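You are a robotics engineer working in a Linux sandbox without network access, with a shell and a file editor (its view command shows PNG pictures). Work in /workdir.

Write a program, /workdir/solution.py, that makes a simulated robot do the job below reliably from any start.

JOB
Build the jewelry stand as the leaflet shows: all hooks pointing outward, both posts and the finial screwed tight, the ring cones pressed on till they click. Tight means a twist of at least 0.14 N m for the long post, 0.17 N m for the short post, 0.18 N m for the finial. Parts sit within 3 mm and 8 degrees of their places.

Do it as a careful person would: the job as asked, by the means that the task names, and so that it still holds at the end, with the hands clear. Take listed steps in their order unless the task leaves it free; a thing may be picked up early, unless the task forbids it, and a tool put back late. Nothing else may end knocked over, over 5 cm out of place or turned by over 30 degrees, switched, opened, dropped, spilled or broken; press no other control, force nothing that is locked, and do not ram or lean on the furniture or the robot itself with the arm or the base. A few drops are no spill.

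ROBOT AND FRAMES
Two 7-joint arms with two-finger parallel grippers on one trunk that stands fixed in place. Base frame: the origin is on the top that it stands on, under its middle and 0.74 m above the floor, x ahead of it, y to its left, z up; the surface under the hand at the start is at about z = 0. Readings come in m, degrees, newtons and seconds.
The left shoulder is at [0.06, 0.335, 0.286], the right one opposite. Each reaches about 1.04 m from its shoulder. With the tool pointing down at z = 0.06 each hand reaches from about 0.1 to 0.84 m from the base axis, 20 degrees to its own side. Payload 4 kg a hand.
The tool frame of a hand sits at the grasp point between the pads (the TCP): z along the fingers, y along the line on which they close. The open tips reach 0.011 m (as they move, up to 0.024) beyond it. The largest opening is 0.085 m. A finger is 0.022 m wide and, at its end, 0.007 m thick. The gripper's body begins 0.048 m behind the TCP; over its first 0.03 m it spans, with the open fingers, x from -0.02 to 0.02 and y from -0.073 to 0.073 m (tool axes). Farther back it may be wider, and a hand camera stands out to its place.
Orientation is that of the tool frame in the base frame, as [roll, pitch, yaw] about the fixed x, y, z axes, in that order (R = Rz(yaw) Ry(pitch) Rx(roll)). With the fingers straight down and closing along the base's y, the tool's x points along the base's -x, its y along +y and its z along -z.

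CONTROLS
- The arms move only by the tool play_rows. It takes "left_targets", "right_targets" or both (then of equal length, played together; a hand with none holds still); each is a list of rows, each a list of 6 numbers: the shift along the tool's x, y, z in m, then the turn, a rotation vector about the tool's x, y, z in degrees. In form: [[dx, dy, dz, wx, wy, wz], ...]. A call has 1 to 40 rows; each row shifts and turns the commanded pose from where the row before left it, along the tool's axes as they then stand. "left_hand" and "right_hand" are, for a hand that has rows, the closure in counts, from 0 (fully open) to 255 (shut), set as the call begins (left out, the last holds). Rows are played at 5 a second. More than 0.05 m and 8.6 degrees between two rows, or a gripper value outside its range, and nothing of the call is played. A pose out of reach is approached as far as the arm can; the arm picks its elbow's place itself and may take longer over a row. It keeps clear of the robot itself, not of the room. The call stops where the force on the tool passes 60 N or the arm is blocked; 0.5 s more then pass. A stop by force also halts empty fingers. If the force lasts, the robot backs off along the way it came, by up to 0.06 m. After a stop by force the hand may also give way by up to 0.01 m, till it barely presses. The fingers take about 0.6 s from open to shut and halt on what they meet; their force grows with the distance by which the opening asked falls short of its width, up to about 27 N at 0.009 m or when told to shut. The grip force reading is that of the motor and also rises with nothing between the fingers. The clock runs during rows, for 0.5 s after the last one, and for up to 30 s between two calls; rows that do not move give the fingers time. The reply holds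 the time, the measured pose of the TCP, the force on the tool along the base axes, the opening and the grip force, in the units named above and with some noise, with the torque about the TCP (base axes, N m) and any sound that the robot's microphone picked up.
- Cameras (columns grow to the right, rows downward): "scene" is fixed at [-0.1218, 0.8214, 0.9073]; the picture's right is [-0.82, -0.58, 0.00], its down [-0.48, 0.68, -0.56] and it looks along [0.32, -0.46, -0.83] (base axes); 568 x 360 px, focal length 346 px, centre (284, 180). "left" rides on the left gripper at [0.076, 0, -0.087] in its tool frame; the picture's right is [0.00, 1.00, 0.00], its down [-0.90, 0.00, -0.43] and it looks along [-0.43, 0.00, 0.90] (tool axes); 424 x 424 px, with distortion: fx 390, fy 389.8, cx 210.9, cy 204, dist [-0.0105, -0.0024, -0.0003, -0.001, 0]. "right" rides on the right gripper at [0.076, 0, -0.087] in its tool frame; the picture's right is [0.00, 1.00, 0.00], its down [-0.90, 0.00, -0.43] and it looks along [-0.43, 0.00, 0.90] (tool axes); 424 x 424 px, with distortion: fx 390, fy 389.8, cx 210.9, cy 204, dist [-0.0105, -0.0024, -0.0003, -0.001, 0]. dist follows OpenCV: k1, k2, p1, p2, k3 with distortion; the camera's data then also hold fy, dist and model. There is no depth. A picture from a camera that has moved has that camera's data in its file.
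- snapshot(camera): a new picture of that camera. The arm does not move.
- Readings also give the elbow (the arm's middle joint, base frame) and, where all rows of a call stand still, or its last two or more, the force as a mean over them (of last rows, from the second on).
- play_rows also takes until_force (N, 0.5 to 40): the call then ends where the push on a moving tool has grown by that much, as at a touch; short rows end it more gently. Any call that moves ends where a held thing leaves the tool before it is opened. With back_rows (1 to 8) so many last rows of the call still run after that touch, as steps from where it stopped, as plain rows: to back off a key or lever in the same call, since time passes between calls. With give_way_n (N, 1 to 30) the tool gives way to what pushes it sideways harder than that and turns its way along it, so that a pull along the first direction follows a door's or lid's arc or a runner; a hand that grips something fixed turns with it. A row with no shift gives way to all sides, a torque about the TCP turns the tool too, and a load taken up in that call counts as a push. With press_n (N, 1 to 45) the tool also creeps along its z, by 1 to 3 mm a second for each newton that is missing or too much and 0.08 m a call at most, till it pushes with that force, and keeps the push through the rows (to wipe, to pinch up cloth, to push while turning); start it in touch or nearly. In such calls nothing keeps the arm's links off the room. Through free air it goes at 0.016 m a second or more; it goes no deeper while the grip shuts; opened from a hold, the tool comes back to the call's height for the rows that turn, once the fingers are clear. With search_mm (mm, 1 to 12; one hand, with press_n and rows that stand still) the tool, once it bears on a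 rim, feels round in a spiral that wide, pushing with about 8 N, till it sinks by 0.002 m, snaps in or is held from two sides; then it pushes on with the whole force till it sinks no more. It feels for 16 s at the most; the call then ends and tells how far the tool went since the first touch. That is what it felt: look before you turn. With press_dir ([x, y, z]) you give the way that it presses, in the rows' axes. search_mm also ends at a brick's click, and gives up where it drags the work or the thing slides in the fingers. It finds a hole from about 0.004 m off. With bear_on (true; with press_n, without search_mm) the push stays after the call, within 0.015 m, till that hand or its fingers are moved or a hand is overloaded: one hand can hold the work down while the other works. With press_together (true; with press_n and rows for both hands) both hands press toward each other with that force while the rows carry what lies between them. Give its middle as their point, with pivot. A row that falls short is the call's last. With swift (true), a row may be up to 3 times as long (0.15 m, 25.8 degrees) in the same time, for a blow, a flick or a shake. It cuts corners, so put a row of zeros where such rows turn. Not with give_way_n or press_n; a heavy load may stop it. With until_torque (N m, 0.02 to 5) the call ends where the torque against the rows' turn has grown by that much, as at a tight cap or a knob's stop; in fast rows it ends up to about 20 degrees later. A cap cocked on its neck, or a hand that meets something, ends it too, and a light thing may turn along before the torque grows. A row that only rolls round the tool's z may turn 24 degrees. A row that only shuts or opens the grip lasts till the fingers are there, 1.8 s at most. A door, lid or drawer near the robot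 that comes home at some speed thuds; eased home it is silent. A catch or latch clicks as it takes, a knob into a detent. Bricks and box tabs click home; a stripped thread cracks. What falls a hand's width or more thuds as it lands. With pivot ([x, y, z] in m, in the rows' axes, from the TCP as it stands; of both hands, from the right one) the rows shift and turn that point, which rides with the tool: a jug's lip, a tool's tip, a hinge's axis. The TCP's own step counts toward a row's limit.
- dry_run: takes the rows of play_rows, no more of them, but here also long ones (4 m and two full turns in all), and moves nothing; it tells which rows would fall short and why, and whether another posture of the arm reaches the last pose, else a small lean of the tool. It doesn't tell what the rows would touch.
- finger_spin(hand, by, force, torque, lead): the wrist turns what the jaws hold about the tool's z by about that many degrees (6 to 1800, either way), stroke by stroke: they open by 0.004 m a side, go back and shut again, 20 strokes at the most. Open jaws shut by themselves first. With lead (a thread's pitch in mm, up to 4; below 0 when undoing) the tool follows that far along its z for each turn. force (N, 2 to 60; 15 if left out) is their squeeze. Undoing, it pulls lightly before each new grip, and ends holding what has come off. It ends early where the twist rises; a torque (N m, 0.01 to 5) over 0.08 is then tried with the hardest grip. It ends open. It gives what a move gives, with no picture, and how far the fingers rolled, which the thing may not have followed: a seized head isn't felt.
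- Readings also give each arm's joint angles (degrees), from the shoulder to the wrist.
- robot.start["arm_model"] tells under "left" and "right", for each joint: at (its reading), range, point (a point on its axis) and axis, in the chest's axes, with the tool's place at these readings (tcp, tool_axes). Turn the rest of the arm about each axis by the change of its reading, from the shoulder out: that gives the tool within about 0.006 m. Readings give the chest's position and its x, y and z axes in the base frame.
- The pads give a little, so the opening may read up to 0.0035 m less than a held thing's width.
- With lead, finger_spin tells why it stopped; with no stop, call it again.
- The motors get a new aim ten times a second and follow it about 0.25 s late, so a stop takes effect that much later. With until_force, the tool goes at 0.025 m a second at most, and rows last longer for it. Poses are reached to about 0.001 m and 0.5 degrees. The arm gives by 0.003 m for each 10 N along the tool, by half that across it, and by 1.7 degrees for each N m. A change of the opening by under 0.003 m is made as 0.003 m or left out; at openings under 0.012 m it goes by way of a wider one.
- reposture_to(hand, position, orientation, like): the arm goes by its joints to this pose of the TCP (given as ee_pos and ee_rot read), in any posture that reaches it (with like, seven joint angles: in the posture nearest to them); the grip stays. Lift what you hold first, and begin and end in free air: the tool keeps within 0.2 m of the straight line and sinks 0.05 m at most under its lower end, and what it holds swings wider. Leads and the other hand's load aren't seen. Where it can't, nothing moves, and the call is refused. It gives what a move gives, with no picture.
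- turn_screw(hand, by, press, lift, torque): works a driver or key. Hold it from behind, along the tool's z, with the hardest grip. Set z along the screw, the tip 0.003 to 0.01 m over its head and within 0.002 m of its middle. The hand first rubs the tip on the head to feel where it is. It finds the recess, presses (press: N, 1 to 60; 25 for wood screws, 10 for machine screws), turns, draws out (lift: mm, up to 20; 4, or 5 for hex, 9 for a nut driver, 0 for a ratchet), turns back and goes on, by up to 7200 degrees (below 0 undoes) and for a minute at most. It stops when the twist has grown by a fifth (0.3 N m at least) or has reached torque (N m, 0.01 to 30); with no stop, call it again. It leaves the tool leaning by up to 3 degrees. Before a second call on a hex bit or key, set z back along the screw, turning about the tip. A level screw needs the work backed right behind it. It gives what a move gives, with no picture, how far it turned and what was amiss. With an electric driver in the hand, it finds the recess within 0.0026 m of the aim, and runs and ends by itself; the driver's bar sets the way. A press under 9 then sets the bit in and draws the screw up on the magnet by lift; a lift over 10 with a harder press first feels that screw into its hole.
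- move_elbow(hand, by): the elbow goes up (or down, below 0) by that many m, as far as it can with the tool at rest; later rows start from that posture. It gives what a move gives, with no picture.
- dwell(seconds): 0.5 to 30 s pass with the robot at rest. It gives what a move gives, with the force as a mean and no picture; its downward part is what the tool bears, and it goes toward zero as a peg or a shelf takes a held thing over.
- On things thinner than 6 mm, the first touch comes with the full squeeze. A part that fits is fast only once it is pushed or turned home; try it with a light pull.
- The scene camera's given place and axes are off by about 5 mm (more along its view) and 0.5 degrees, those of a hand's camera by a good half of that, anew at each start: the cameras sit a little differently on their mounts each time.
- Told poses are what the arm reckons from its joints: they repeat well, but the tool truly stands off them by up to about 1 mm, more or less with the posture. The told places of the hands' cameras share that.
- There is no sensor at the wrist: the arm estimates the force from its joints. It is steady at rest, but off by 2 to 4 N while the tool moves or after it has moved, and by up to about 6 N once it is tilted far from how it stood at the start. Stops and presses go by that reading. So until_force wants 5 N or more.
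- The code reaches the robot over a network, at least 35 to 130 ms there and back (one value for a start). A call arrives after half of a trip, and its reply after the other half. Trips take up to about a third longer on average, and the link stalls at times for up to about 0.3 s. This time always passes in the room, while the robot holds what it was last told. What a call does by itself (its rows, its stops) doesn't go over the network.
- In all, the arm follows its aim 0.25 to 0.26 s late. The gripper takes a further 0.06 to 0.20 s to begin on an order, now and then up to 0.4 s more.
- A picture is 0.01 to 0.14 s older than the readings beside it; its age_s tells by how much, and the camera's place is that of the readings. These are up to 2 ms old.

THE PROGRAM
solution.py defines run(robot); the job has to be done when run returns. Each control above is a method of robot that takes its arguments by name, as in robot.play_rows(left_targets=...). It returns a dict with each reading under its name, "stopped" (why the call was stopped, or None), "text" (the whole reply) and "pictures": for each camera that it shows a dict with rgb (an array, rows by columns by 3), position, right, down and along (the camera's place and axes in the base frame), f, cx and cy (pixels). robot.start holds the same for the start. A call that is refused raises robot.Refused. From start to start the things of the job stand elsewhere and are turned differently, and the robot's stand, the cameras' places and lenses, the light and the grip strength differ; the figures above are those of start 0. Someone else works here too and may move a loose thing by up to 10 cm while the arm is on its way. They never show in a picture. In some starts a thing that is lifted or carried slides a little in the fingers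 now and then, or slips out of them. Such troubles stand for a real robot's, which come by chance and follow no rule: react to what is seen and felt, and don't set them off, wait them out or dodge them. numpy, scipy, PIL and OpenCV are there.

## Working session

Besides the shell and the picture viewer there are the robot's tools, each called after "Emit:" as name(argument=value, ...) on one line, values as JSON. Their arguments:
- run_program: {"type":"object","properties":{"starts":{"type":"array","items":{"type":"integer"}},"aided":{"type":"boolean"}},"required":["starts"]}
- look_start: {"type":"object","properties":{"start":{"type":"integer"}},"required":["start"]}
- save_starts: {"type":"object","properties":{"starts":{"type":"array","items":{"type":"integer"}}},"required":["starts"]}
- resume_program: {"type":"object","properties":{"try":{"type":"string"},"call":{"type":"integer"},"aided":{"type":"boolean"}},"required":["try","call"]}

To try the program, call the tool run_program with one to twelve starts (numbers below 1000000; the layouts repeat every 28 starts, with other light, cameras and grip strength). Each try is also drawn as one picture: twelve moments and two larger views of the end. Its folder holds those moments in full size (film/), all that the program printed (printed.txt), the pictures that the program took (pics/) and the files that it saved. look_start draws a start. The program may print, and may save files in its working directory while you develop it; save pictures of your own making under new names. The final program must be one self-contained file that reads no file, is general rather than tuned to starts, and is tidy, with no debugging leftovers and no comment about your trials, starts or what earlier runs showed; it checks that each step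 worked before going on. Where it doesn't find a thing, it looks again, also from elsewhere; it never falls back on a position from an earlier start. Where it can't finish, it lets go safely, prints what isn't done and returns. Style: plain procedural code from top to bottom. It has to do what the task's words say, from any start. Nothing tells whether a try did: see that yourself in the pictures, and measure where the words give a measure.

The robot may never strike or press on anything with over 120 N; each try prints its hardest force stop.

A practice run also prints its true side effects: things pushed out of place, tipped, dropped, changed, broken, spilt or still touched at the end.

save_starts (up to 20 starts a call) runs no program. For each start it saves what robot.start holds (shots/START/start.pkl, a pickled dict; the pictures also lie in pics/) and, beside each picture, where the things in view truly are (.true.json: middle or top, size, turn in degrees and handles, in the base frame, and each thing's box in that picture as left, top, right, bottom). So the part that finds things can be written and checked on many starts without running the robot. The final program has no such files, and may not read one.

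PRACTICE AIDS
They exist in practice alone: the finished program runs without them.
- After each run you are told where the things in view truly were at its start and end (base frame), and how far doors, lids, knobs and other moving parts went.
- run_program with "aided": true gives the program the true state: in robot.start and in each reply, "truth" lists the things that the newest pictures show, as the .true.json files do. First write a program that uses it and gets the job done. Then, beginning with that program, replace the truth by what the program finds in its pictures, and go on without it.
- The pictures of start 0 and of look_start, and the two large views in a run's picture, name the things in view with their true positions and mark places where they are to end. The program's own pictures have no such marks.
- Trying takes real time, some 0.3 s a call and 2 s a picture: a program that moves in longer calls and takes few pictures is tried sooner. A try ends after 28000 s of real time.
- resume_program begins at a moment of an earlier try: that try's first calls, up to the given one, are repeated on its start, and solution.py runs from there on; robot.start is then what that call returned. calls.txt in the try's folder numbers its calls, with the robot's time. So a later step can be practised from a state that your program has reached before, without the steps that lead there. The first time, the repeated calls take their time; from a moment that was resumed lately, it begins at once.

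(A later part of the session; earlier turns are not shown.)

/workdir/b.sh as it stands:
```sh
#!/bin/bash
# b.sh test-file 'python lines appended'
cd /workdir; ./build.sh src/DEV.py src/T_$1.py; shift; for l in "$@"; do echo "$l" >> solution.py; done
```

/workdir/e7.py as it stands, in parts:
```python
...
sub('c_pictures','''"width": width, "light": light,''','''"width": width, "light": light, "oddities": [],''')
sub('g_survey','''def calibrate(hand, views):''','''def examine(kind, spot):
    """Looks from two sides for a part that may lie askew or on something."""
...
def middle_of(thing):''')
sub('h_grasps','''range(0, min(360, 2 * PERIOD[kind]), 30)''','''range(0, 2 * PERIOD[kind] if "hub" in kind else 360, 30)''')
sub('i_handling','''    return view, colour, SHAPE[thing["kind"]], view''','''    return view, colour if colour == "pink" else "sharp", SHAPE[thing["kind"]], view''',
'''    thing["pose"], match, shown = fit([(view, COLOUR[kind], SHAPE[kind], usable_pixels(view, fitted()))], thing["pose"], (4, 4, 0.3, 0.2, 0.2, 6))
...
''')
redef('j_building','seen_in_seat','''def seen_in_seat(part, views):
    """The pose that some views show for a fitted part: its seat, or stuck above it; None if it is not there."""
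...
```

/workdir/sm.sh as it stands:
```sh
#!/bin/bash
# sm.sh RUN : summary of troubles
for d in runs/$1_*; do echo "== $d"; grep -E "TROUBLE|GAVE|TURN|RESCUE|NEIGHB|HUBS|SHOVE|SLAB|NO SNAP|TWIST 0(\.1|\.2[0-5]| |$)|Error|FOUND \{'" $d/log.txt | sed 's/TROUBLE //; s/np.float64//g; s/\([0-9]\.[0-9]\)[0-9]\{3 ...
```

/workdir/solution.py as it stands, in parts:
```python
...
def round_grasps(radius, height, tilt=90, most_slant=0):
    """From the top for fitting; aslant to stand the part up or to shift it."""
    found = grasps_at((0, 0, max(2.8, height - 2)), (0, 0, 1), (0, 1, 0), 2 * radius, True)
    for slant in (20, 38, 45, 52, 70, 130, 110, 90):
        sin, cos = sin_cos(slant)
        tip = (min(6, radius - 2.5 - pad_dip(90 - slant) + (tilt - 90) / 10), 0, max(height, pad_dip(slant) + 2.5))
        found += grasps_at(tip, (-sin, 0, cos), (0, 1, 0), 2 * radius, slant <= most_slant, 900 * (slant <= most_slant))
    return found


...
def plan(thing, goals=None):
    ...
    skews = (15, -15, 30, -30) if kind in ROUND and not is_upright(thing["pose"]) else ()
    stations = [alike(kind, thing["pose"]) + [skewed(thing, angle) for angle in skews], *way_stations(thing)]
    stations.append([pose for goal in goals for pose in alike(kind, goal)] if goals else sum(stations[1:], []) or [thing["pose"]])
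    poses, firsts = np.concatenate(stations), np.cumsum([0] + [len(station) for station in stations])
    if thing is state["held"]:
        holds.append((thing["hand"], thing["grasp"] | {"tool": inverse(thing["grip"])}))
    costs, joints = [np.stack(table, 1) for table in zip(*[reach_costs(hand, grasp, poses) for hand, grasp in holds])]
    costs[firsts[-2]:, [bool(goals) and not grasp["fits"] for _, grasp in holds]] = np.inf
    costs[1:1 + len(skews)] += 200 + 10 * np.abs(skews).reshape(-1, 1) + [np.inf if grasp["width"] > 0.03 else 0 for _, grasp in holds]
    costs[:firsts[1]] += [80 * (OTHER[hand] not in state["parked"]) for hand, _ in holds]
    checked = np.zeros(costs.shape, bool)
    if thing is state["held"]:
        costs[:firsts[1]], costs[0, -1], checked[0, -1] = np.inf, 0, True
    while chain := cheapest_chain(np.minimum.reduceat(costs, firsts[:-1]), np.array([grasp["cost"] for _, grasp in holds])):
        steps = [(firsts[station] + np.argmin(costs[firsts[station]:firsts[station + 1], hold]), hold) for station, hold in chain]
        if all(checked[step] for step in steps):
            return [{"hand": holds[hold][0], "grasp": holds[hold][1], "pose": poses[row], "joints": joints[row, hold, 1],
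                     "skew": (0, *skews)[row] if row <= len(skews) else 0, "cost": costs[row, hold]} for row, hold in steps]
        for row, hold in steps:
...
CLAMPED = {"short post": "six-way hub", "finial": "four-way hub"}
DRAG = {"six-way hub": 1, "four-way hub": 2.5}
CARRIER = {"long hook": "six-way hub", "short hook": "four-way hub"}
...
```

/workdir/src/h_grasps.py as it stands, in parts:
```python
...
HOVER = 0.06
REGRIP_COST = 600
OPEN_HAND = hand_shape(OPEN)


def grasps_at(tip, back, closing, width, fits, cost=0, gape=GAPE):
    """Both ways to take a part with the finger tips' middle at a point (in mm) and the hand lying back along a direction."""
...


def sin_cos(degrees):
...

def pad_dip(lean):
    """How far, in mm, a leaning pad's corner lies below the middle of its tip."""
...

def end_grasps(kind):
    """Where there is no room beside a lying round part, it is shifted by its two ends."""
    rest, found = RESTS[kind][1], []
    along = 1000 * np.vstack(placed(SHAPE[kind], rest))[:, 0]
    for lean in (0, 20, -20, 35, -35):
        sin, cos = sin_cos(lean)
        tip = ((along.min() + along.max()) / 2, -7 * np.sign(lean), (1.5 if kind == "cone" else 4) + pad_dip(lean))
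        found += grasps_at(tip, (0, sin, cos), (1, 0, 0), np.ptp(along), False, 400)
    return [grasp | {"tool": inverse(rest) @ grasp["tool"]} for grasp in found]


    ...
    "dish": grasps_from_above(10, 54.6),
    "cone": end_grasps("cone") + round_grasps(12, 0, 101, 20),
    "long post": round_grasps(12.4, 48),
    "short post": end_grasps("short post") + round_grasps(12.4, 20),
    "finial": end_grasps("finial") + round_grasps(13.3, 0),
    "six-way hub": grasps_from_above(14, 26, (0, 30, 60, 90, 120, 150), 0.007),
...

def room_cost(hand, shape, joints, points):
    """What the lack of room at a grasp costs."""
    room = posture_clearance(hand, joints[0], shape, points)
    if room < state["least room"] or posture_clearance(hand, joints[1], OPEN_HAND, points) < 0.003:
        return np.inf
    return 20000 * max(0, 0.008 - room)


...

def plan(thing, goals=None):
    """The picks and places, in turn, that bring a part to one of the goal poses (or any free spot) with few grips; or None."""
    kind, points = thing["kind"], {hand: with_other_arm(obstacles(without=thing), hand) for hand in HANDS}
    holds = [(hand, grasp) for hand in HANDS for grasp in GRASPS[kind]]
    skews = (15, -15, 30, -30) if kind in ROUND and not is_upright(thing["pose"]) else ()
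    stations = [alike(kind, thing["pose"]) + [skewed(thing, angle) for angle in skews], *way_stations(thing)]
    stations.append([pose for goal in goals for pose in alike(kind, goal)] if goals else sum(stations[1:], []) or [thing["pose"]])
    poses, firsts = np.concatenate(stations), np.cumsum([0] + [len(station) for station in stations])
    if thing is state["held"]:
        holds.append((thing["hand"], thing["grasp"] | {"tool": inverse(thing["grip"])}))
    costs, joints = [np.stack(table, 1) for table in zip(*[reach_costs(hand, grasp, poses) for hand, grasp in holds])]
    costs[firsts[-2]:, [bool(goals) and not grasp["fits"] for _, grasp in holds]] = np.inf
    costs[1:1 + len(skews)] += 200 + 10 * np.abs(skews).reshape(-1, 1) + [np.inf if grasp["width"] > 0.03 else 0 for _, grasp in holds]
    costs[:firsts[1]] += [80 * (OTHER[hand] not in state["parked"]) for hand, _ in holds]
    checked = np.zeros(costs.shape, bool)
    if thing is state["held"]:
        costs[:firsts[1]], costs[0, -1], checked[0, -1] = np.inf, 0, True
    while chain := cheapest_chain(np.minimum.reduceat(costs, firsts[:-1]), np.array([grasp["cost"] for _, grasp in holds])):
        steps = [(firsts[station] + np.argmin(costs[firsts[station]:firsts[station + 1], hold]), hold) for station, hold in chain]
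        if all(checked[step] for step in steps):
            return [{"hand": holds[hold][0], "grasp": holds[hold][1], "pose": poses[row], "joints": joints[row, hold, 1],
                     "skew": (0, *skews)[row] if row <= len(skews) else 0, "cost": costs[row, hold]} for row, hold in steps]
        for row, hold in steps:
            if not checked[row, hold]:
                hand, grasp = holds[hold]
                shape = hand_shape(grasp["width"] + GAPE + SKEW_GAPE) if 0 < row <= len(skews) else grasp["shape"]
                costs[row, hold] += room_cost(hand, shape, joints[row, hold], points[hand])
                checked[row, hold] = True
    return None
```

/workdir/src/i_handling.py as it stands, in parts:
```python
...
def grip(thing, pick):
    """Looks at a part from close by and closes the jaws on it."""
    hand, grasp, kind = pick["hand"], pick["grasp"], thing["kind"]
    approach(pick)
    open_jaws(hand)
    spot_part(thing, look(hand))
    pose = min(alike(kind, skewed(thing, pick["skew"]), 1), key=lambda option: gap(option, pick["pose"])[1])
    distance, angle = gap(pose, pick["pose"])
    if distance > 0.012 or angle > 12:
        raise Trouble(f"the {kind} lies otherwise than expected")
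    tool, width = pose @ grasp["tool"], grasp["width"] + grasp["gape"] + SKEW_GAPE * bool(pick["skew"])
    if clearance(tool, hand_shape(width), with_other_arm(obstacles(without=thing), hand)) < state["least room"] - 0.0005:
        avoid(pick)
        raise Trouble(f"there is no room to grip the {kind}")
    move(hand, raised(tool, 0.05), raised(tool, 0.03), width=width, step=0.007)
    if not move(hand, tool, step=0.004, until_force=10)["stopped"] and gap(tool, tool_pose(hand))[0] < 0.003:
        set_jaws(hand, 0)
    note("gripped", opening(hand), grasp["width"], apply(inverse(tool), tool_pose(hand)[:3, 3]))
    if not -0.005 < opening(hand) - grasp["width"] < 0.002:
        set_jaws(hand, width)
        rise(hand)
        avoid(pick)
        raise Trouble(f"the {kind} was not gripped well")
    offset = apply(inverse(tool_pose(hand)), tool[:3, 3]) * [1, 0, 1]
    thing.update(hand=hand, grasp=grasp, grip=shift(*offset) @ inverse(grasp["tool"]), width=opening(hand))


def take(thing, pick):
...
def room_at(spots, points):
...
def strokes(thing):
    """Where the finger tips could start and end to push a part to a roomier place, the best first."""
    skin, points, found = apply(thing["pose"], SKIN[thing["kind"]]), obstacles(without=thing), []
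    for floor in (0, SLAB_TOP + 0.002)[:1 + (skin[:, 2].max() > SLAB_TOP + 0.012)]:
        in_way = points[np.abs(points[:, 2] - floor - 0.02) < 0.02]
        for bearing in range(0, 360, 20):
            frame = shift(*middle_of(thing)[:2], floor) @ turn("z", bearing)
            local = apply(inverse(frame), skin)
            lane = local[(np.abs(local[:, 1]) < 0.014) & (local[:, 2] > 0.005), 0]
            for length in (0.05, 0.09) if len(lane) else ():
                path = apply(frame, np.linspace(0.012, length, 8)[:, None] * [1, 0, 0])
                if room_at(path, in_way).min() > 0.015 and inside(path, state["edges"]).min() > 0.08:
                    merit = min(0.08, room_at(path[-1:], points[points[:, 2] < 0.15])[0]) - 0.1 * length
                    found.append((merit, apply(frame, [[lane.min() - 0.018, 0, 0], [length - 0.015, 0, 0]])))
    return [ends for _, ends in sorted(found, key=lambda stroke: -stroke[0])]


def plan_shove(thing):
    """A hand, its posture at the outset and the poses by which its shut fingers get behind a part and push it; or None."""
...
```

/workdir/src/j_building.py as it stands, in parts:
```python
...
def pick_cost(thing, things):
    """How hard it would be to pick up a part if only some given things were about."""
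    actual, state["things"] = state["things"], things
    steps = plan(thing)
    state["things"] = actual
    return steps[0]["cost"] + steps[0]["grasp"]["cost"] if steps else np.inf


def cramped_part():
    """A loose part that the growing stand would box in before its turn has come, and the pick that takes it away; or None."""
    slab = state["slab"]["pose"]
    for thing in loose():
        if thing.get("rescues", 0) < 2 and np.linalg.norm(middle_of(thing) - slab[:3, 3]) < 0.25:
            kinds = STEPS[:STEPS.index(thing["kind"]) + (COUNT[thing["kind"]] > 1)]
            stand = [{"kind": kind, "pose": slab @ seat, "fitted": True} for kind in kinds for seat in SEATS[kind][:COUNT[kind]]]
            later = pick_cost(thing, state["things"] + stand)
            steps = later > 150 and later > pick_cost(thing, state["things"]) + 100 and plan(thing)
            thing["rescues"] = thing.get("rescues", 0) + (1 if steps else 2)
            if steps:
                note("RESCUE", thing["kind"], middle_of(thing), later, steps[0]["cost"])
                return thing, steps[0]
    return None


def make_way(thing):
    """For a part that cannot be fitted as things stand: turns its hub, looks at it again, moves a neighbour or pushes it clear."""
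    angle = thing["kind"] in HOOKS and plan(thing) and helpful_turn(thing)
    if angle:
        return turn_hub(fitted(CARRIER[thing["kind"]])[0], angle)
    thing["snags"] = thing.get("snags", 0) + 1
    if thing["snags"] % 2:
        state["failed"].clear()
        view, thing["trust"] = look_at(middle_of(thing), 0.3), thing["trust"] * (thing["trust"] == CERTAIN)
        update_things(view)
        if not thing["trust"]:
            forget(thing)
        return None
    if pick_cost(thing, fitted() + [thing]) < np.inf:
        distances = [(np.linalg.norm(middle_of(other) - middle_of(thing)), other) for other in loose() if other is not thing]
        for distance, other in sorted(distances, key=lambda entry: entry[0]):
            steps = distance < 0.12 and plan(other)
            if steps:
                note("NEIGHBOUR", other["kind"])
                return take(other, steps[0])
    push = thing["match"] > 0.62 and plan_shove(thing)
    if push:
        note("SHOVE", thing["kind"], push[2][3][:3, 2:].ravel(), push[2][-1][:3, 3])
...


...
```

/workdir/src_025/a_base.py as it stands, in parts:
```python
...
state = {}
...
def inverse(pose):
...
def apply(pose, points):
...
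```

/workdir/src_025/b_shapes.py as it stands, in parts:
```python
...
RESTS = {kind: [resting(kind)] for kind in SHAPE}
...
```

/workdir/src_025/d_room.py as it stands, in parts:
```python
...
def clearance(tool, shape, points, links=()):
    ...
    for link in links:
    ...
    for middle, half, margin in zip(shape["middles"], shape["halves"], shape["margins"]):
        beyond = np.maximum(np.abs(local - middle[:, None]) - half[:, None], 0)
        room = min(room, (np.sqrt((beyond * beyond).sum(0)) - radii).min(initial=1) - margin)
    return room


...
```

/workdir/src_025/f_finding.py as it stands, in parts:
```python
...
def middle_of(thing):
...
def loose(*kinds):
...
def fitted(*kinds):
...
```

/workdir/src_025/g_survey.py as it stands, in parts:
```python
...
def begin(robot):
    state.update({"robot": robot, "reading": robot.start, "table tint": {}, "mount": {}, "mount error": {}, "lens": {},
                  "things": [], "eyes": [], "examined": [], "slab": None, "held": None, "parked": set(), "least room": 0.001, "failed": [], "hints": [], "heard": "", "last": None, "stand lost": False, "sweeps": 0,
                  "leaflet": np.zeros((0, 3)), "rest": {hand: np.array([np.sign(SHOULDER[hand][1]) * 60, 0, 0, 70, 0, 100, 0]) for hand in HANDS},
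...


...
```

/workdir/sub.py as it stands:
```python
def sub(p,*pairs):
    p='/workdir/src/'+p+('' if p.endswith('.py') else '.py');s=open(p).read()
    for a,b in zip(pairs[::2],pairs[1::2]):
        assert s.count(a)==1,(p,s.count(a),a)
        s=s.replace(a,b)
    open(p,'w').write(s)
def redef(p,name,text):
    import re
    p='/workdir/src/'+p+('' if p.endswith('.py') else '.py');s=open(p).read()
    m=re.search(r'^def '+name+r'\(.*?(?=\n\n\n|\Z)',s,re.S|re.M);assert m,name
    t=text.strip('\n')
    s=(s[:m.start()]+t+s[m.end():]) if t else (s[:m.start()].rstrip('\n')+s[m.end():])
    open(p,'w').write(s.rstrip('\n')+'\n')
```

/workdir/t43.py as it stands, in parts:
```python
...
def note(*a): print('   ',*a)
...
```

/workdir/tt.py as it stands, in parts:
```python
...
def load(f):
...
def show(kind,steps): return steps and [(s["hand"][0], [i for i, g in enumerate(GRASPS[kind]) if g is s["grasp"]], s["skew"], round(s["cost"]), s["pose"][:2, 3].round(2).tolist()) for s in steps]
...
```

```bash
cd /workdir && cp -r src src_026 && python - <<'E'
from sub import *
sub('d_room','''        beyond = np.maximum(np.abs(local - middle[:, None]) - half[:, None], 0)
        room = min(room, (np.sqrt((beyond * beyond).sum(0)) - radii).min(initial=1) - margin)''',
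'''        beyond = np.abs(local - middle[:, None]) - half[:, None]
        distances = np.sqrt((np.maximum(beyond, 0) ** 2).sum(0)) + np.minimum(beyond.max(0), 0)
        room = min(room, (distances - radii).min(initial=1) - margin)''')
sub('g_survey',' "least room": 0.001,','')
sub('h_grasps','REGRIP_COST = 600\n','REGRIP_COST = 600\nLEAST_ROOM, SQUEEZE = 0.001, -0.003\n',
'''def end_grasps(kind):''','''def side_grasps(kind, *places):
    """Where something lies close beside a round part, it is shifted by some other place, given by height and radius."""
    found, rest = [], RESTS[kind][1]
    for height, radius in places:
        along, _, above = 1000 * apply(rest, [0, 0, height / 1000])
        for lean in (0, 25, -25):
            sin, cos = sin_cos(lean)
            found += grasps_at((along, 0, max(above - 5, 2.5 + pad_dip(lean))), (sin, 0, cos), (0, 1, 0), 2 * radius, False, 500)
    return [grasp | {"tool": inverse(rest) @ grasp["tool"]} for grasp in found]


def end_grasps(kind):''',
'''"cone": end_grasps("cone") + round''','''"cone": side_grasps("cone", (33, 10)) + end_grasps("cone") + round''',
'''"long post": round_grasps''','''"long post": side_grasps("long post", (8, 12.4), (25, 12.4), (68, 12.4)) + round_grasps''',
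'''"short post": end_grasps''','''"short post": side_grasps("short post", (2, 12.4), (38, 12.4), (54, 3.9)) + end_grasps''',
'''"finial": end_grasps''','''"finial": side_grasps("finial", (29, 9.9)) + end_grasps''',
'''def room_cost(hand, shape, joints, points):''','''def room_cost(hand, shape, joints, points, least):''',
'''    if room < state["least room"] or''','''    if room < least or''',
'''    return 20000 * max(0, 0.008 - room)''','''    return 20000 * max(0, 0.008 - room) + 200000 * max(0, LEAST_ROOM - room)''',
'''def plan(thing, goals=None):''','''def plan(thing, goals=None, least=LEAST_ROOM):''',
'''"skew": (0, *skews)[row] if row <= len(skews) else 0, "cost": costs[row, hold]} for''','''"skew": (0, *skews)[row] if row <= len(skews) else 0, "cost": costs[row, hold], "least": least} for''',
'''joints[row, hold], points[hand])''','''joints[row, hold], points[hand], least if row < firsts[1] else LEAST_ROOM)''')
sub('i_handling','< state["least room"] - 0.0005:','< pick["least"] - 0.0015:',
'''        in_way = points[np.abs(points[:, 2] - floor - 0.02) < 0.02]
''','''        in_way = points[np.abs(points[:, 2] - floor - 0.02) < 0.02]
        needed = min(0.015, room_at(middle_of(thing)[None], in_way)[0] - 0.002)
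''','room_at(path, in_way).min() > 0.015','room_at(path, in_way).min() > needed')
sub('j_building','''    steps = plan(thing)
    state["things"] = actual''','''    steps = plan(thing, least=SQUEEZE)
    state["things"] = actual''',
'''            later = pick_cost(thing, state["things"] + stand)
            steps = later > 150 and later > pick_cost(thing, state["things"]) + 100 and plan(thing)
''','''            later = pick_cost(thing, fitted() + stand)
            steps = later > 150 and later > pick_cost(thing, fitted()) + 100 and plan(thing, least=SQUEEZE)
''',
'''turns its hub, looks at it again, moves a neighbour or pushes it clear."""''','''turns its hub, looks at it again, or else gets it out into the open."""''',
'''    if pick_cost(thing, fitted() + [thing]) < np.inf:
''','''    if pick_cost(thing, fitted()) + 100 < pick_cost(thing, state["things"]):
''',
'''    push = thing["match"] > 0.62 and plan_shove(thing)
''','''    steps, push = plan(thing, least=SQUEEZE), thing["match"] > 0.62 and plan_shove(thing)
    if steps and not (push and thing["snags"] > 4):
        note("SQUEEZE", thing["kind"], steps[0]["cost"])
        return take(thing, steps[0])
''')
E
sed -i 's/RESCUE|NEIGHB/RESCUE|SQUEEZE|NEIGHB/' sm.sh
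cat > t45.py <<'E'
exec(open('tt.py').read())
for run,kind,c in [('026_start12','long hook',440),('026_start10','short hook',679),('026_start13','short hook',616),('025_start5','long hook',463),('026_start12','short post',577),('026_start12','short post',579),('025_start2','cone',198),('025_start4','short hook',607)]:
    load(f'runs/{run}/c{c:04d}.pkl');state['failed']=[]
    for t in loose(kind):
        t0=time.time();print(run,t['pose'][:3,3].round(3),show(kind,plan(t,least=SQUEEZE)),round(pick_cost(t,fitted()),0),round(pick_cost(t,state['things']),0),bool(plan_shove(t)),round(time.time()-t0,1))
E
python t45.py; sed -i 's/^load.*start10.c0426.*/sys.exit()/' t43.py; sed -i "s/02\[45\]/026/" t43.py; python t43.py | tr '\n' ' '
```

```text
026_start12 [ 0.072 -0.036  0.007] [('r', [1], 0, 692, [0.07, -0.04]), ('r', [1], 0, 1, [0.18, -0.09])] 692.0 692.0 False 14.4
026_start10 [-0.013  0.253  0.007] [('r', [9], 0, 941, [-0.01, 0.25]), ('r', [9], 0, 0, [0.18, -0.53])] 941.0 941.0 False 8.4
026_start13 [0.63  0.476 0.007] [('l', [9], 0, 516, [0.63, 0.48]), ('l', [9], 0, 0, [0.51, 0.58])] 516.0 516.0 False 11.9
025_start5 [ 0.118 -0.436  0.007] None inf inf False 6.5
025_start5 [ 0.342 -0.235  0.012] [('r', [65], 0, 404, [0.34, -0.23]), ('r', [65], 0, 0, [0.44, -0.34])] 424.0 424.0 True 3.9
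026_start12 [ 0.338 -0.105  0.013] [('r', [16], 0, 6, [0.34, -0.1]), ('r', [16], 0, 0, [0.21, -0.08])] 506.0 506.0 False 22.0
026_start12 [ 0.34  -0.104  0.012] [('r', [16], 0, 2, [0.34, -0.1]), ('r', [16], 0, 0, [0.21, -0.08])] 502.0 502.0 False 22.8
025_start2 [ 0.136 -0.316  0.015] [('l', [12], 0, 773, [0.14, -0.32]), ('l', [12], 0, 0, [0.5, 0.35])] 432.0 1173.0 False 4.2
025_start4 [0.168 0.346 0.007] None inf inf True 7.3
runs/026_start10     RESCUE finial [0.1143 0.0147 0.0133] inf 353.83673792021705     1.9 s runs/026_start11     2.2 s runs/026_start12     RESCUE short post [0.3903 0.427  0.0125] 401.74389641395334 392.3877699005521     1.6 s runs/026_start13     0.9 s runs/026_start14     RESCUE finial [ 0.4417 -0.1887  0.0133] 359.56937640320035 15.284794348283395     2.1 s runs/026_start2     RESCUE cone [ 0.1477 -0.3448  0.0087] inf 716.3509830814137     1.9 s runs/026_start4     RESCUE short hook [0.1553 0.3459 0.007 ] inf 196.33012297415976     2.3 s runs/026_start8     RESCUE long hook [ 0.2366 -0.4932  0.0206] 160.76653913409461 40.64416684206566     RESCUE long hook [ 0.1714 -0.2131  0.007 ] 607.6989651488499 5.45235206892182     2.3 s 
```

```bash
cd /workdir && python - <<'E'
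from sub import *
sub('h_grasps','(54, 3.9)','(62, 3.9)',
'''slant <= most_slant, 900 * (slant <= most_slant))
    return found''','''slant <= most_slant, 900 * (slant <= most_slant))
    return [grasp | {"may skew": True} for grasp in found]''',
'''[np.inf if grasp["width"] > 0.03 else 0 for _, grasp in holds]''','''[0 if grasp.get("may skew") else np.inf for _, grasp in holds]''',
'''    checked = np.zeros(costs.shape, bool)''','''    costs += 60 * np.linalg.norm(poses[:, :3, 3] - thing["pose"][:3, 3], axis=1, keepdims=True)
    checked = np.zeros(costs.shape, bool)''')
sub('j_building','"four-way hub": 2.5}','"four-way hub": 3.5}')
E
sed -i 's/,bool(plan_shove(t))//' t45.py; python t45.py | cut -c1-150; ./b.sh a && python -c "
import solution" ; rm -f log.txt
```

```text
026_start12 [ 0.072 -0.036  0.007] [('r', [1], 0, 692, [0.07, -0.04]), ('r', [1], 0, 8, [0.18, -0.09])] 692.0 692.0 1.2
026_start10 [-0.013  0.253  0.007] [('r', [7], 0, 942, [-0.01, 0.25]), ('r', [7], 0, 21, [0.32, 0.23])] 942.0 942.0 1.0
026_start13 [0.63  0.476 0.007] [('l', [9], 0, 516, [0.63, 0.48]), ('l', [9], 0, 10, [0.51, 0.58])] 516.0 516.0 0.8
025_start5 [ 0.118 -0.436  0.007] None inf inf 0.6
025_start5 [ 0.342 -0.235  0.012] [('r', [65], 0, 404, [0.34, -0.23]), ('r', [65], 0, 9, [0.42, -0.24])] 424.0 424.0 0.8
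026_start12 [ 0.338 -0.105  0.013] [('r', [16], 0, 2, [0.34, -0.1]), ('r', [16], 0, 7, [0.28, -0.17])] 502.0 502.0 0.9
026_start12 [ 0.34  -0.104  0.012] [('r', [16], 0, 2, [0.34, -0.1]), ('r', [16], 0, 7, [0.28, -0.17])] 502.0 502.0 0.9
025_start2 [ 0.136 -0.316  0.015] [('l', [12], 0, 773, [0.14, -0.32]), ('l', [12], 0, 29, [0.23, 0.06])] 432.0 1173.0 0.5
025_start4 [0.168 0.346 0.007] None inf inf 0.9
2089 solution.py
```

Emit:
run_program(starts=[12,15,16,17,18,19,20,21], aided=true)

```text
start 12: the program ran to its end; ended at 3279 s after 1358 calls; force stops 0; side effects: none; picture: runs/027_start12/film.png
truly, at the start (base frame, m): marble slab middle [0.29, 0.35, 0.016], turned -90.0 degrees; earring dish middle [0.172, 0.479, 0.013], turned 76.0 degrees; two-sided mirror middle [0.3, 0.571, 0.041], turned -123.0 degrees; six-way hub middle [0.452, 0.518, 0.013], turned 92.0 degrees; long hook middle [0.503, 0.007, 0.007], turned 152.0 degrees; long hook middle [0.237, -0.009, 0.007], turned -131.0 degrees; long hook middle [0.399, 0.105, 0.007], turned -17.0 degrees; long hook middle [0.154, 0.387, 0.007], turned -155.0 degrees; long hook middle [0.078, -0.009, 0.007], turned 91.0 degrees; long hook middle [0.453, -0.072, 0.007], turned -1.0 degrees; four-way hub middle [0.113, 0.682, 0.013], turned -129.0 degrees; short hook middle [0.152, 0.823, 0.007], turned -142.0 degrees; short hook middle [0.416, 0.76, 0.007], turned 127.0 degrees; short hook middle [0.349, 0.768, 0.007], turned 83.0 degrees; ring cone middle [0.407, 0.267, 0.008], turned -113.0 degrees; ring cone middle [0.079, 0.181, 0.008], turned -114.0 degrees
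truly, at the end (base frame, m): marble slab middle [0.289, 0.35, 0.016], turned -90.0 degrees; earring dish middle [0.261, 0.458, 0.031], turned 47.0 degrees; two-sided mirror middle [0.335, 0.449, 0.059], turned -90.0 degrees; six-way hub middle [0.289, 0.35, 0.101], turned 90.0 degrees; long hook middle [0.288, 0.285, 0.108], turned -91.0 degrees; long hook middle [0.232, 0.318, 0.108], turned -151.0 degrees; long hook middle [0.357, 0.009, 0.033], turned 78.0 degrees; long hook middle [0.347, 0.384, 0.106], turned 30.0 degrees; long hook middle [0.346, 0.317, 0.108], turned -30.0 degrees; long hook middle [0.231, 0.381, 0.108], turned 154.0 degrees; four-way hub middle [0.289, 0.35, 0.167], turned 179.0 degrees; short hook middle [0.233, 0.35, 0.174], turned -179.0 degrees; short hook middle [0.29, 0.405, 0.174], turned 90.0 degrees; short hook middle [0.345, 0.348, 0.174], turned -2.0 degrees; short hook middle [0.288, 0.294, 0.174], turned -92.0 degrees; ring cone middle [0.329, 0.26, 0.047], turned -59.0 degrees
['long hook'] 3279 2857

start 15: the program ran to its end; ended at 1697 s after 638 calls; force stops 0; side effects: none; picture: runs/027_start15/film.png
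truly, at the start (base frame, m): marble slab middle [0.289, 0.26, 0.016], turned -90.0 degrees; earring dish middle [0.562, 0.584, 0.013], turned -79.0 degrees; two-sided mirror middle [0.315, 0.466, 0.041], turned -90.0 degrees; six-way hub middle [0.449, 0.021, 0.013], turned -170.0 degrees; long hook middle [0.239, 0.004, 0.007], turned 169.0 degrees; long hook middle [0.134, -0.081, 0.007], turned -22.0 degrees; long hook middle [0.5, -0.176, 0.007], turned -36.0 degrees; long hook middle [0.133, 0.063, 0.007], turned 71.0 degrees; long hook middle [0.228, -0.059, 0.007], turned 173.0 degrees; long hook middle [0.575, -0.012, 0.007], turned -3.0 degrees; four-way hub middle [0.451, 0.337, 0.013], turned -50.0 degrees; short hook middle [0.472, 0.661, 0.007], turned -170.0 degrees; short hook middle [0.35, 0.71, 0.007], turned 119.0 degrees; short hook middle [0.426, 0.586, 0.007], turned 71.0 degrees; ring cone middle [0.386, -0.072, 0.008], turned 24.0 degrees; ring cone middle [0.129, -0.042, 0.008], turned -116.0 degrees
truly, at the end (base frame, m): marble slab middle [0.29, 0.259, 0.016], turned -90.0 degrees; earring dish middle [0.262, 0.368, 0.031], turned -89.0 degrees; two-sided mirror middle [0.336, 0.359, 0.059], turned -90.0 degrees; six-way hub middle [0.289, 0.259, 0.101], turned -148.0 degrees; long hook middle [0.346, 0.294, 0.106], turned 32.0 degrees; long hook middle [0.286, 0.325, 0.108], turned 94.0 degrees; long hook middle [0.233, 0.224, 0.106], turned -148.0 degrees; long hook middle [0.347, 0.228, 0.108], turned -28.0 degrees; long hook middle [0.292, 0.192, 0.106], turned -88.0 degrees; long hook middle [0.231, 0.29, 0.108], turned 153.0 degrees; four-way hub middle [0.29, 0.259, 0.167], turned -93.0 degrees; short hook middle [0.234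, 0.262, 0.174], turned 177.0 degrees; short hook middle [0.346, 0.255, 0.174], turned -7.0 degrees; short hook middle [0.293, 0.315, 0.174], turned 88.0 degrees; short hook middle [0.288, 0.204, 0.174], turned -92.0 degrees; ring cone middle [0.249, 0.169, 0.047], turned 37.0 degrees
[] 1697 1660

start 16: the program ran to its end; ended at 1855 s after 724 calls; force stops 0; side effects: none; picture: runs/027_start16/film.png
truly, at the start (base frame, m): marble slab middle [0.29, -0.05, 0.016], turned -90.0 degrees; earring dish middle [0.507, -0.047, 0.013], turned -170.0 degrees; two-sided mirror middle [0.262, 0.173, 0.041], turned -102.0 degrees; six-way hub middle [0.526, -0.377, 0.013], turned 91.0 degrees; long hook middle [0.269, -0.248, 0.007], turned 89.0 degrees; long hook middle [0.283, -0.528, 0.007], turned 180.0 degrees; long hook middle [0.474, -0.15, 0.007], turned -92.0 degrees; long hook middle [0.228, -0.599, 0.007], turned -136.0 degrees; long hook middle [0.435, -0.539, 0.007], turned -32.0 degrees; four-way hub middle [0.489, 0.193, 0.013], turned -95.0 degrees; short hook middle [0.207, 0.358, 0.007], turned -138.0 degrees; short hook middle [0.385, 0.205, 0.007], turned -114.0 degrees; short hook middle [0.483, 0.07, 0.007], turned -106.0 degrees; short hook middle [0.186, 0.043, 0.007], turned -56.0 degrees; ring cone middle [0.183, -0.276, 0.008], turned -126.0 degrees; ring cone middle [0.405, -0.256, 0.008], turned -149.0 degrees
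truly, at the end (base frame, m): marble slab middle [0.29, -0.05, 0.016], turned -90.0 degrees; earring dish middle [0.263, 0.058, 0.031], turned -177.0 degrees; two-sided mirror middle [0.336, 0.05, 0.059], turned -90.0 degrees; six-way hub middle [0.29, -0.05, 0.101], turned 149.0 degrees; long hook middle [0.232, -0.016, 0.106], turned 149.0 degrees; long hook middle [0.291, 0.016, 0.106], turned 89.0 degrees; long hook middle [0.348, -0.018, 0.106], turned 29.0 degrees; long hook middle [0.347, -0.085, 0.106], turned -31.0 degrees; long hook middle [0.232, -0.082, 0.108], turned -151.0 degrees; long hook middle [0.289, -0.117, 0.106], turned -90.0 degrees; four-way hub middle [0.289, -0.05, 0.167], turned -91.0 degrees; short hook middle [0.233, -0.049, 0.174], turned 178.0 degrees; short hook middle [0.288, -0.106, 0.174], turned -93.0 degrees; short hook middle [0.291, 0.005, 0.174], turned 89.0 degrees; short hook middle [0.345, -0.052, 0.174], turned -1.0 degrees; ring cone middle [0.33, -0.14, 0.047], turned 137.0 degrees
[] 1855 1805

start 17: the program ran to its end; ended at 2151 s after 775 calls; force stops 0; side effects: none; picture: runs/027_start17/film.png
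truly, at the start (base frame, m): marble slab middle [0.29, 0.35, 0.016], turned -90.0 degrees; two-sided mirror middle [0.273, 0.555, 0.041], turned -81.0 degrees; six-way hub middle [0.422, 0.077, 0.013], turned -69.0 degrees; long hook middle [0.489, 0.308, 0.007], turned -79.0 degrees; long hook middle [0.264, 0.083, 0.007], turned 125.0 degrees; long hook middle [0.285, -0.184, 0.007], turned 96.0 degrees; long hook middle [0.518, -0.081, 0.007], turned -79.0 degrees; four-way hub middle [0.485, 0.623, 0.013], turned 94.0 degrees; short hook middle [0.354, 0.637, 0.007], turned 120.0 degrees; short hook middle [0.087, 0.605, 0.007], turned 154.0 degrees; short hook middle [0.241, 0.921, 0.007], turned 166.0 degrees; ring cone middle [0.19, 0.089, 0.008], turned -11.0 degrees; ring cone middle [0.159, 0.238, 0.008], turned -154.0 degrees; ring cone middle [0.224, -0.028, 0.008], turned 137.0 degrees; long post middle [0.412, 0.279, 0.054], turned -128.0 degrees; short post middle [0.387, 0.497, 0.013], turned -102.0 degrees
truly, at the end (base frame, m): marble slab middle [0.29, 0.35, 0.016], turned -90.0 degrees; earring dish middle [0.262, 0.458, 0.031], turned -142.0 degrees; two-sided mirror middle [0.336, 0.451, 0.059], turned -90.0 degrees; six-way hub middle [0.29, 0.35, 0.101], turned -28.0 degrees; long hook middle [0.292, 0.285, 0.108], turned -89.0 degrees; long hook middle [0.235, 0.314, 0.108], turned -146.0 degrees; long hook middle [0.287, 0.416, 0.108], turned 94.0 degrees; long hook middle [0.346, 0.386, 0.108], turned 33.0 degrees; long hook middle [0.231, 0.38, 0.108], turned 155.0 degrees; long hook middle [0.348, 0.319, 0.108], turned -29.0 degrees; four-way hub middle [0.29, 0.351, 0.167], turned 87.0 degrees; short hook middle [0.234, 0.354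, 0.174], turned 175.0 degrees; short hook middle [0.345, 0.348, 0.174], turned -2.0 degrees; short hook middle [0.293, 0.407, 0.174], turned 87.0 degrees; short hook middle [0.286, 0.295, 0.174], turned -93.0 degrees; ring cone middle [0.33, 0.26, 0.047], turned -61.0 degrees
[] 2151 2088

start 18: the program ran to its end; ended at 2201 s after 910 calls; force stops 0; side effects: none; picture: runs/027_start18/film.png
truly, at the start (base frame, m): marble slab middle [0.311, -0.243, 0.016], turned -88.0 degrees; earring dish middle [0.123, 0.077, 0.013], turned 95.0 degrees; two-sided mirror middle [0.315, -0.031, 0.041], turned -89.0 degrees; six-way hub middle [0.497, -0.524, 0.013], turned -69.0 degrees; long hook middle [0.071, -0.664, 0.007], turned -81.0 degrees; long hook middle [0.175, -0.65, 0.007], turned 65.0 degrees; long hook middle [0.235, -0.733, 0.009], turned -22.0 degrees; long hook middle [0.169, -0.37, 0.007], turned -97.0 degrees; long hook middle [0.202, -0.478, 0.007], turned 138.0 degrees; long hook middle [0.404, -0.671, 0.007], turned -77.0 degrees; four-way hub middle [0.468, -0.049, 0.013], turned -176.0 degrees; short hook middle [0.091, -0.058, 0.007], turned 132.0 degrees; short hook middle [0.23, 0.122, 0.008], turned -86.0 degrees; short hook middle [0.195, 0.038, 0.007], turned -83.0 degrees; ring cone middle [0.431, -0.154, 0.008], turned 100.0 degrees; ring cone middle [0.366, -0.77, 0.008], turned -134.0 degrees
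truly, at the end (base frame, m): marble slab middle [0.311, -0.243, 0.016], turned -88.0 degrees; earring dish middle [0.279, -0.136, 0.031], turned 48.0 degrees; two-sided mirror middle [0.353, -0.141, 0.059], turned -88.0 degrees; six-way hub middle [0.311, -0.243, 0.101], turned -27.0 degrees; long hook middle [0.307, -0.176, 0.106], turned 93.0 degrees; long hook middle [0.314, -0.309, 0.108], turned -87.0 degrees; long hook middle [0.366, -0.207, 0.108], turned 33.0 degrees; long hook middle [0.369, -0.273, 0.108], turned -28.0 degrees; long hook middle [0.255, -0.28, 0.106], turned -147.0 degrees; long hook middle [0.252, -0.214, 0.108], turned 154.0 degrees; four-way hub middle [0.31, -0.243, 0.167], turned -178.0 degrees; short hook middle [0.366, -0.242, 0.174], turned 1.0 degrees; short hook middle [0.255, -0.245, 0.174], turned -178.0 degrees; short hook middle [0.311, -0.299, 0.174], turned -88.0 degrees; short hook middle [0.309, -0.187, 0.174], turned 92.0 degrees; ring cone middle [0.274, -0.334, 0.047], turned -58.0 degrees
[] 2201 2103

start 19: the program ran to its end; ended at 2104 s after 859 calls; force stops 4, the hardest at 84 N; side effects: none; picture: runs/027_start19/film.png
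truly, at the start (base frame, m): marble slab middle [0.24, 0.1, 0.016], turned -90.0 degrees; earring dish middle [0.302, 0.475, 0.013], turned 169.0 degrees; two-sided mirror middle [0.332, 0.339, 0.041], turned -94.0 degrees; six-way hub middle [0.407, 0.093, 0.013], turned -150.0 degrees; long hook middle [0.338, -0.111, 0.007], turned 54.0 degrees; long hook middle [0.424, -0.186, 0.007], turned 121.0 degrees; long hook middle [0.07, -0.22, 0.007], turned 45.0 degrees; long hook middle [0.123, -0.017, 0.007], turned -78.0 degrees; long hook middle [0.17, -0.232, 0.007], turned 2.0 degrees; long hook middle [0.345, -0.344, 0.007], turned 29.0 degrees; four-way hub middle [0.459, 0.344, 0.013], turned 144.0 degrees; short hook middle [0.009, 0.412, 0.007], turned -1.0 degrees; short hook middle [0.203, 0.304, 0.007], turned 118.0 degrees; short hook middle [0.071, 0.234, 0.007], turned 33.0 degrees; ring cone middle [0.117, 0.071, 0.008], turned -128.0 degrees; ring cone middle [0.068, -0.108, 0.008], turned -157.0 degrees
truly, at the end (base frame, m): marble slab middle [0.239, 0.1, 0.016], turned -90.0 degrees; earring dish middle [0.212, 0.208, 0.031], turned 98.0 degrees; two-sided mirror middle [0.286, 0.2, 0.059], turned -90.0 degrees; six-way hub middle [0.239, 0.1, 0.101], turned 149.0 degrees; long hook middle [0.239, 0.034, 0.108], turned -90.0 degrees; long hook middle [0.182, 0.134, 0.106], turned 149.0 degrees; long hook middle [0.296, 0.066, 0.108], turned -31.0 degrees; long hook middle [0.182, 0.068, 0.108], turned -151.0 degrees; long hook middle [0.297, 0.132, 0.108], turned 29.0 degrees; long hook middle [0.241, 0.166, 0.108], turned 89.0 degrees; four-way hub middle [0.24, 0.101, 0.167], turned 90.0 degrees; short hook middle [0.24, 0.156,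 0.174], turned 90.0 degrees; short hook middle [0.24, 0.045, 0.174], turned -90.0 degrees; short hook middle [0.184, 0.1, 0.174], turned 180.0 degrees; short hook middle [0.296, 0.101, 0.174], turned 0.0 degrees; ring cone middle [0.239, -0.025, 0.047], turned 56.0 degrees
[] 2104 1978

start 20: the program ran to its end; ended at 4067 s after 1732 calls; force stops 0; side effects: none; picture: runs/027_start20/film.png
truly, at the start (base frame, m): marble slab middle [0.299, -0.149, 0.016], turned -89.0 degrees; earring dish middle [0.408, 0.236, 0.013], turned 34.0 degrees; two-sided mirror middle [0.292, 0.074, 0.041], turned -92.0 degrees; six-way hub middle [0.469, -0.398, 0.013], turned 67.0 degrees; long hook middle [0.373, -0.543, 0.007], turned -93.0 degrees; long hook middle [0.467, -0.517, 0.007], turned 15.0 degrees; long hook middle [0.364, -0.655, 0.007], turned -80.0 degrees; long hook middle [0.128, -0.414, 0.007], turned -143.0 degrees; long hook middle [0.274, -0.458, 0.007], turned -42.0 degrees; long hook middle [0.223, -0.608, 0.007], turned -22.0 degrees; four-way hub middle [0.476, 0.113, 0.013], turned 5.0 degrees; short hook middle [0.163, 0.339, 0.007], turned -150.0 degrees; short hook middle [0.103, -0.056, 0.007], turned -46.0 degrees; short hook middle [0.224, 0.21, 0.008], turned -68.0 degrees; ring cone middle [0.09, -0.534, 0.008], turned 125.0 degrees; ring cone middle [0.231, -0.371, 0.008], turned 175.0 degrees
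truly, at the end (base frame, m): marble slab middle [0.3, -0.149, 0.016], turned -89.0 degrees; earring dish middle [0.27, -0.041, 0.031], turned 9.0 degrees; six-way hub middle [0.299, -0.149, 0.101], turned 92.0 degrees; long hook middle [0.243, -0.183, 0.108], turned -149.0 degrees; long hook middle [0.301, -0.216, 0.106], turned -88.0 degrees; long hook middle [0.357, -0.18, 0.108], turned -27.0 degrees; long hook middle [0.418, -0.57, 0.007], turned 138.0 degrees; long hook middle [0.356, -0.114, 0.106], turned 32.0 degrees; four-way hub middle [0.299, -0.149, 0.167], turned 3.0 degrees; short hook middle [0.244, -0.152, 0.174], turned -176.0 degrees; short hook middle [0.355, -0.146, 0.174], turned 2.0 degrees; short hook middle [0.303, -0.204, 0.174], turned -86.0 degrees; ring cone middle [0.341, -0.238, 0.047], turned -95.0 degrees; ring cone middle [0.261, -0.24, 0.047], turned 100.0 degrees; ring cone middle [0.301, -0.274, 0.047], turned -58.0 degrees; long post middle [0.3, -0.149, 0.072], turned -66.0 degrees
['long hook'] 4067 3361

start 21: the program ran to its end; ended at 2053 s after 807 calls; force stops 0; side effects: none; picture: runs/027_start21/film.png
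truly, at the start (base frame, m): marble slab middle [0.214, -0.065, 0.016], turned 94.0 degrees; earring dish middle [0.498, 0.268, 0.013], turned 134.0 degrees; two-sided mirror middle [0.353, 0.101, 0.041], turned -78.0 degrees; six-way hub middle [0.55, -0.439, 0.013], turned -108.0 degrees; long hook middle [0.265, -0.262, 0.007], turned 11.0 degrees; long hook middle [0.203, -0.463, 0.007], turned -6.0 degrees; long hook middle [0.295, -0.56, 0.007], turned 97.0 degrees; long hook middle [0.243, -0.653, 0.007], turned 172.0 degrees; long hook middle [0.406, -0.476, 0.007], turned 120.0 degrees; long hook middle [0.165, -0.311, 0.007], turned -157.0 degrees; four-way hub middle [0.448, -0.071, 0.013], turned -49.0 degrees; short hook middle [0.402, 0.174, 0.007], turned 179.0 degrees; short hook middle [0.268, 0.414, 0.007], turned -96.0 degrees; short hook middle [0.478, 0.181, 0.007], turned 52.0 degrees; short hook middle [0.21, 0.288, 0.007], turned 11.0 degrees; ring cone middle [0.425, -0.377, 0.008], turned 141.0 degrees
truly, at the end (base frame, m): marble slab middle [0.215, -0.066, 0.016], turned 94.0 degrees; earring dish middle [0.249, -0.172, 0.031], turned 88.0 degrees; two-sided mirror middle [0.175, -0.169, 0.059], turned -86.0 degrees; six-way hub middle [0.214, -0.066, 0.101], turned -27.0 degrees; long hook middle [0.217, -0.132, 0.108], turned -88.0 degrees; long hook middle [0.27, -0.03, 0.108], turned 33.0 degrees; long hook middle [0.273, -0.096, 0.108], turned -27.0 degrees; four-way hub middle [0.214, -0.067, 0.167], turned 90.0 degrees; short hook middle [0.214, -0.01, 0.174], turned 90.0 degrees; short hook middle [0.158, -0.066, 0.174], turned 180.0 degrees; short hook middle [0.214, -0.122, 0.174], turned -89.0 degrees; short hook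 middle [0.27, -0.067, 0.174], turned 0.0 degrees; ring cone middle [0.249, 0.026, 0.047], turned 128.0 degrees; ring cone middle [0.207, 0.059, 0.047], turned 144.0 degrees; long post middle [0.215, -0.066, 0.072], turned -45.0 degrees; short post middle [0.215, -0.066, 0.153], turned 94.0 degrees
[] 2053 1900
```

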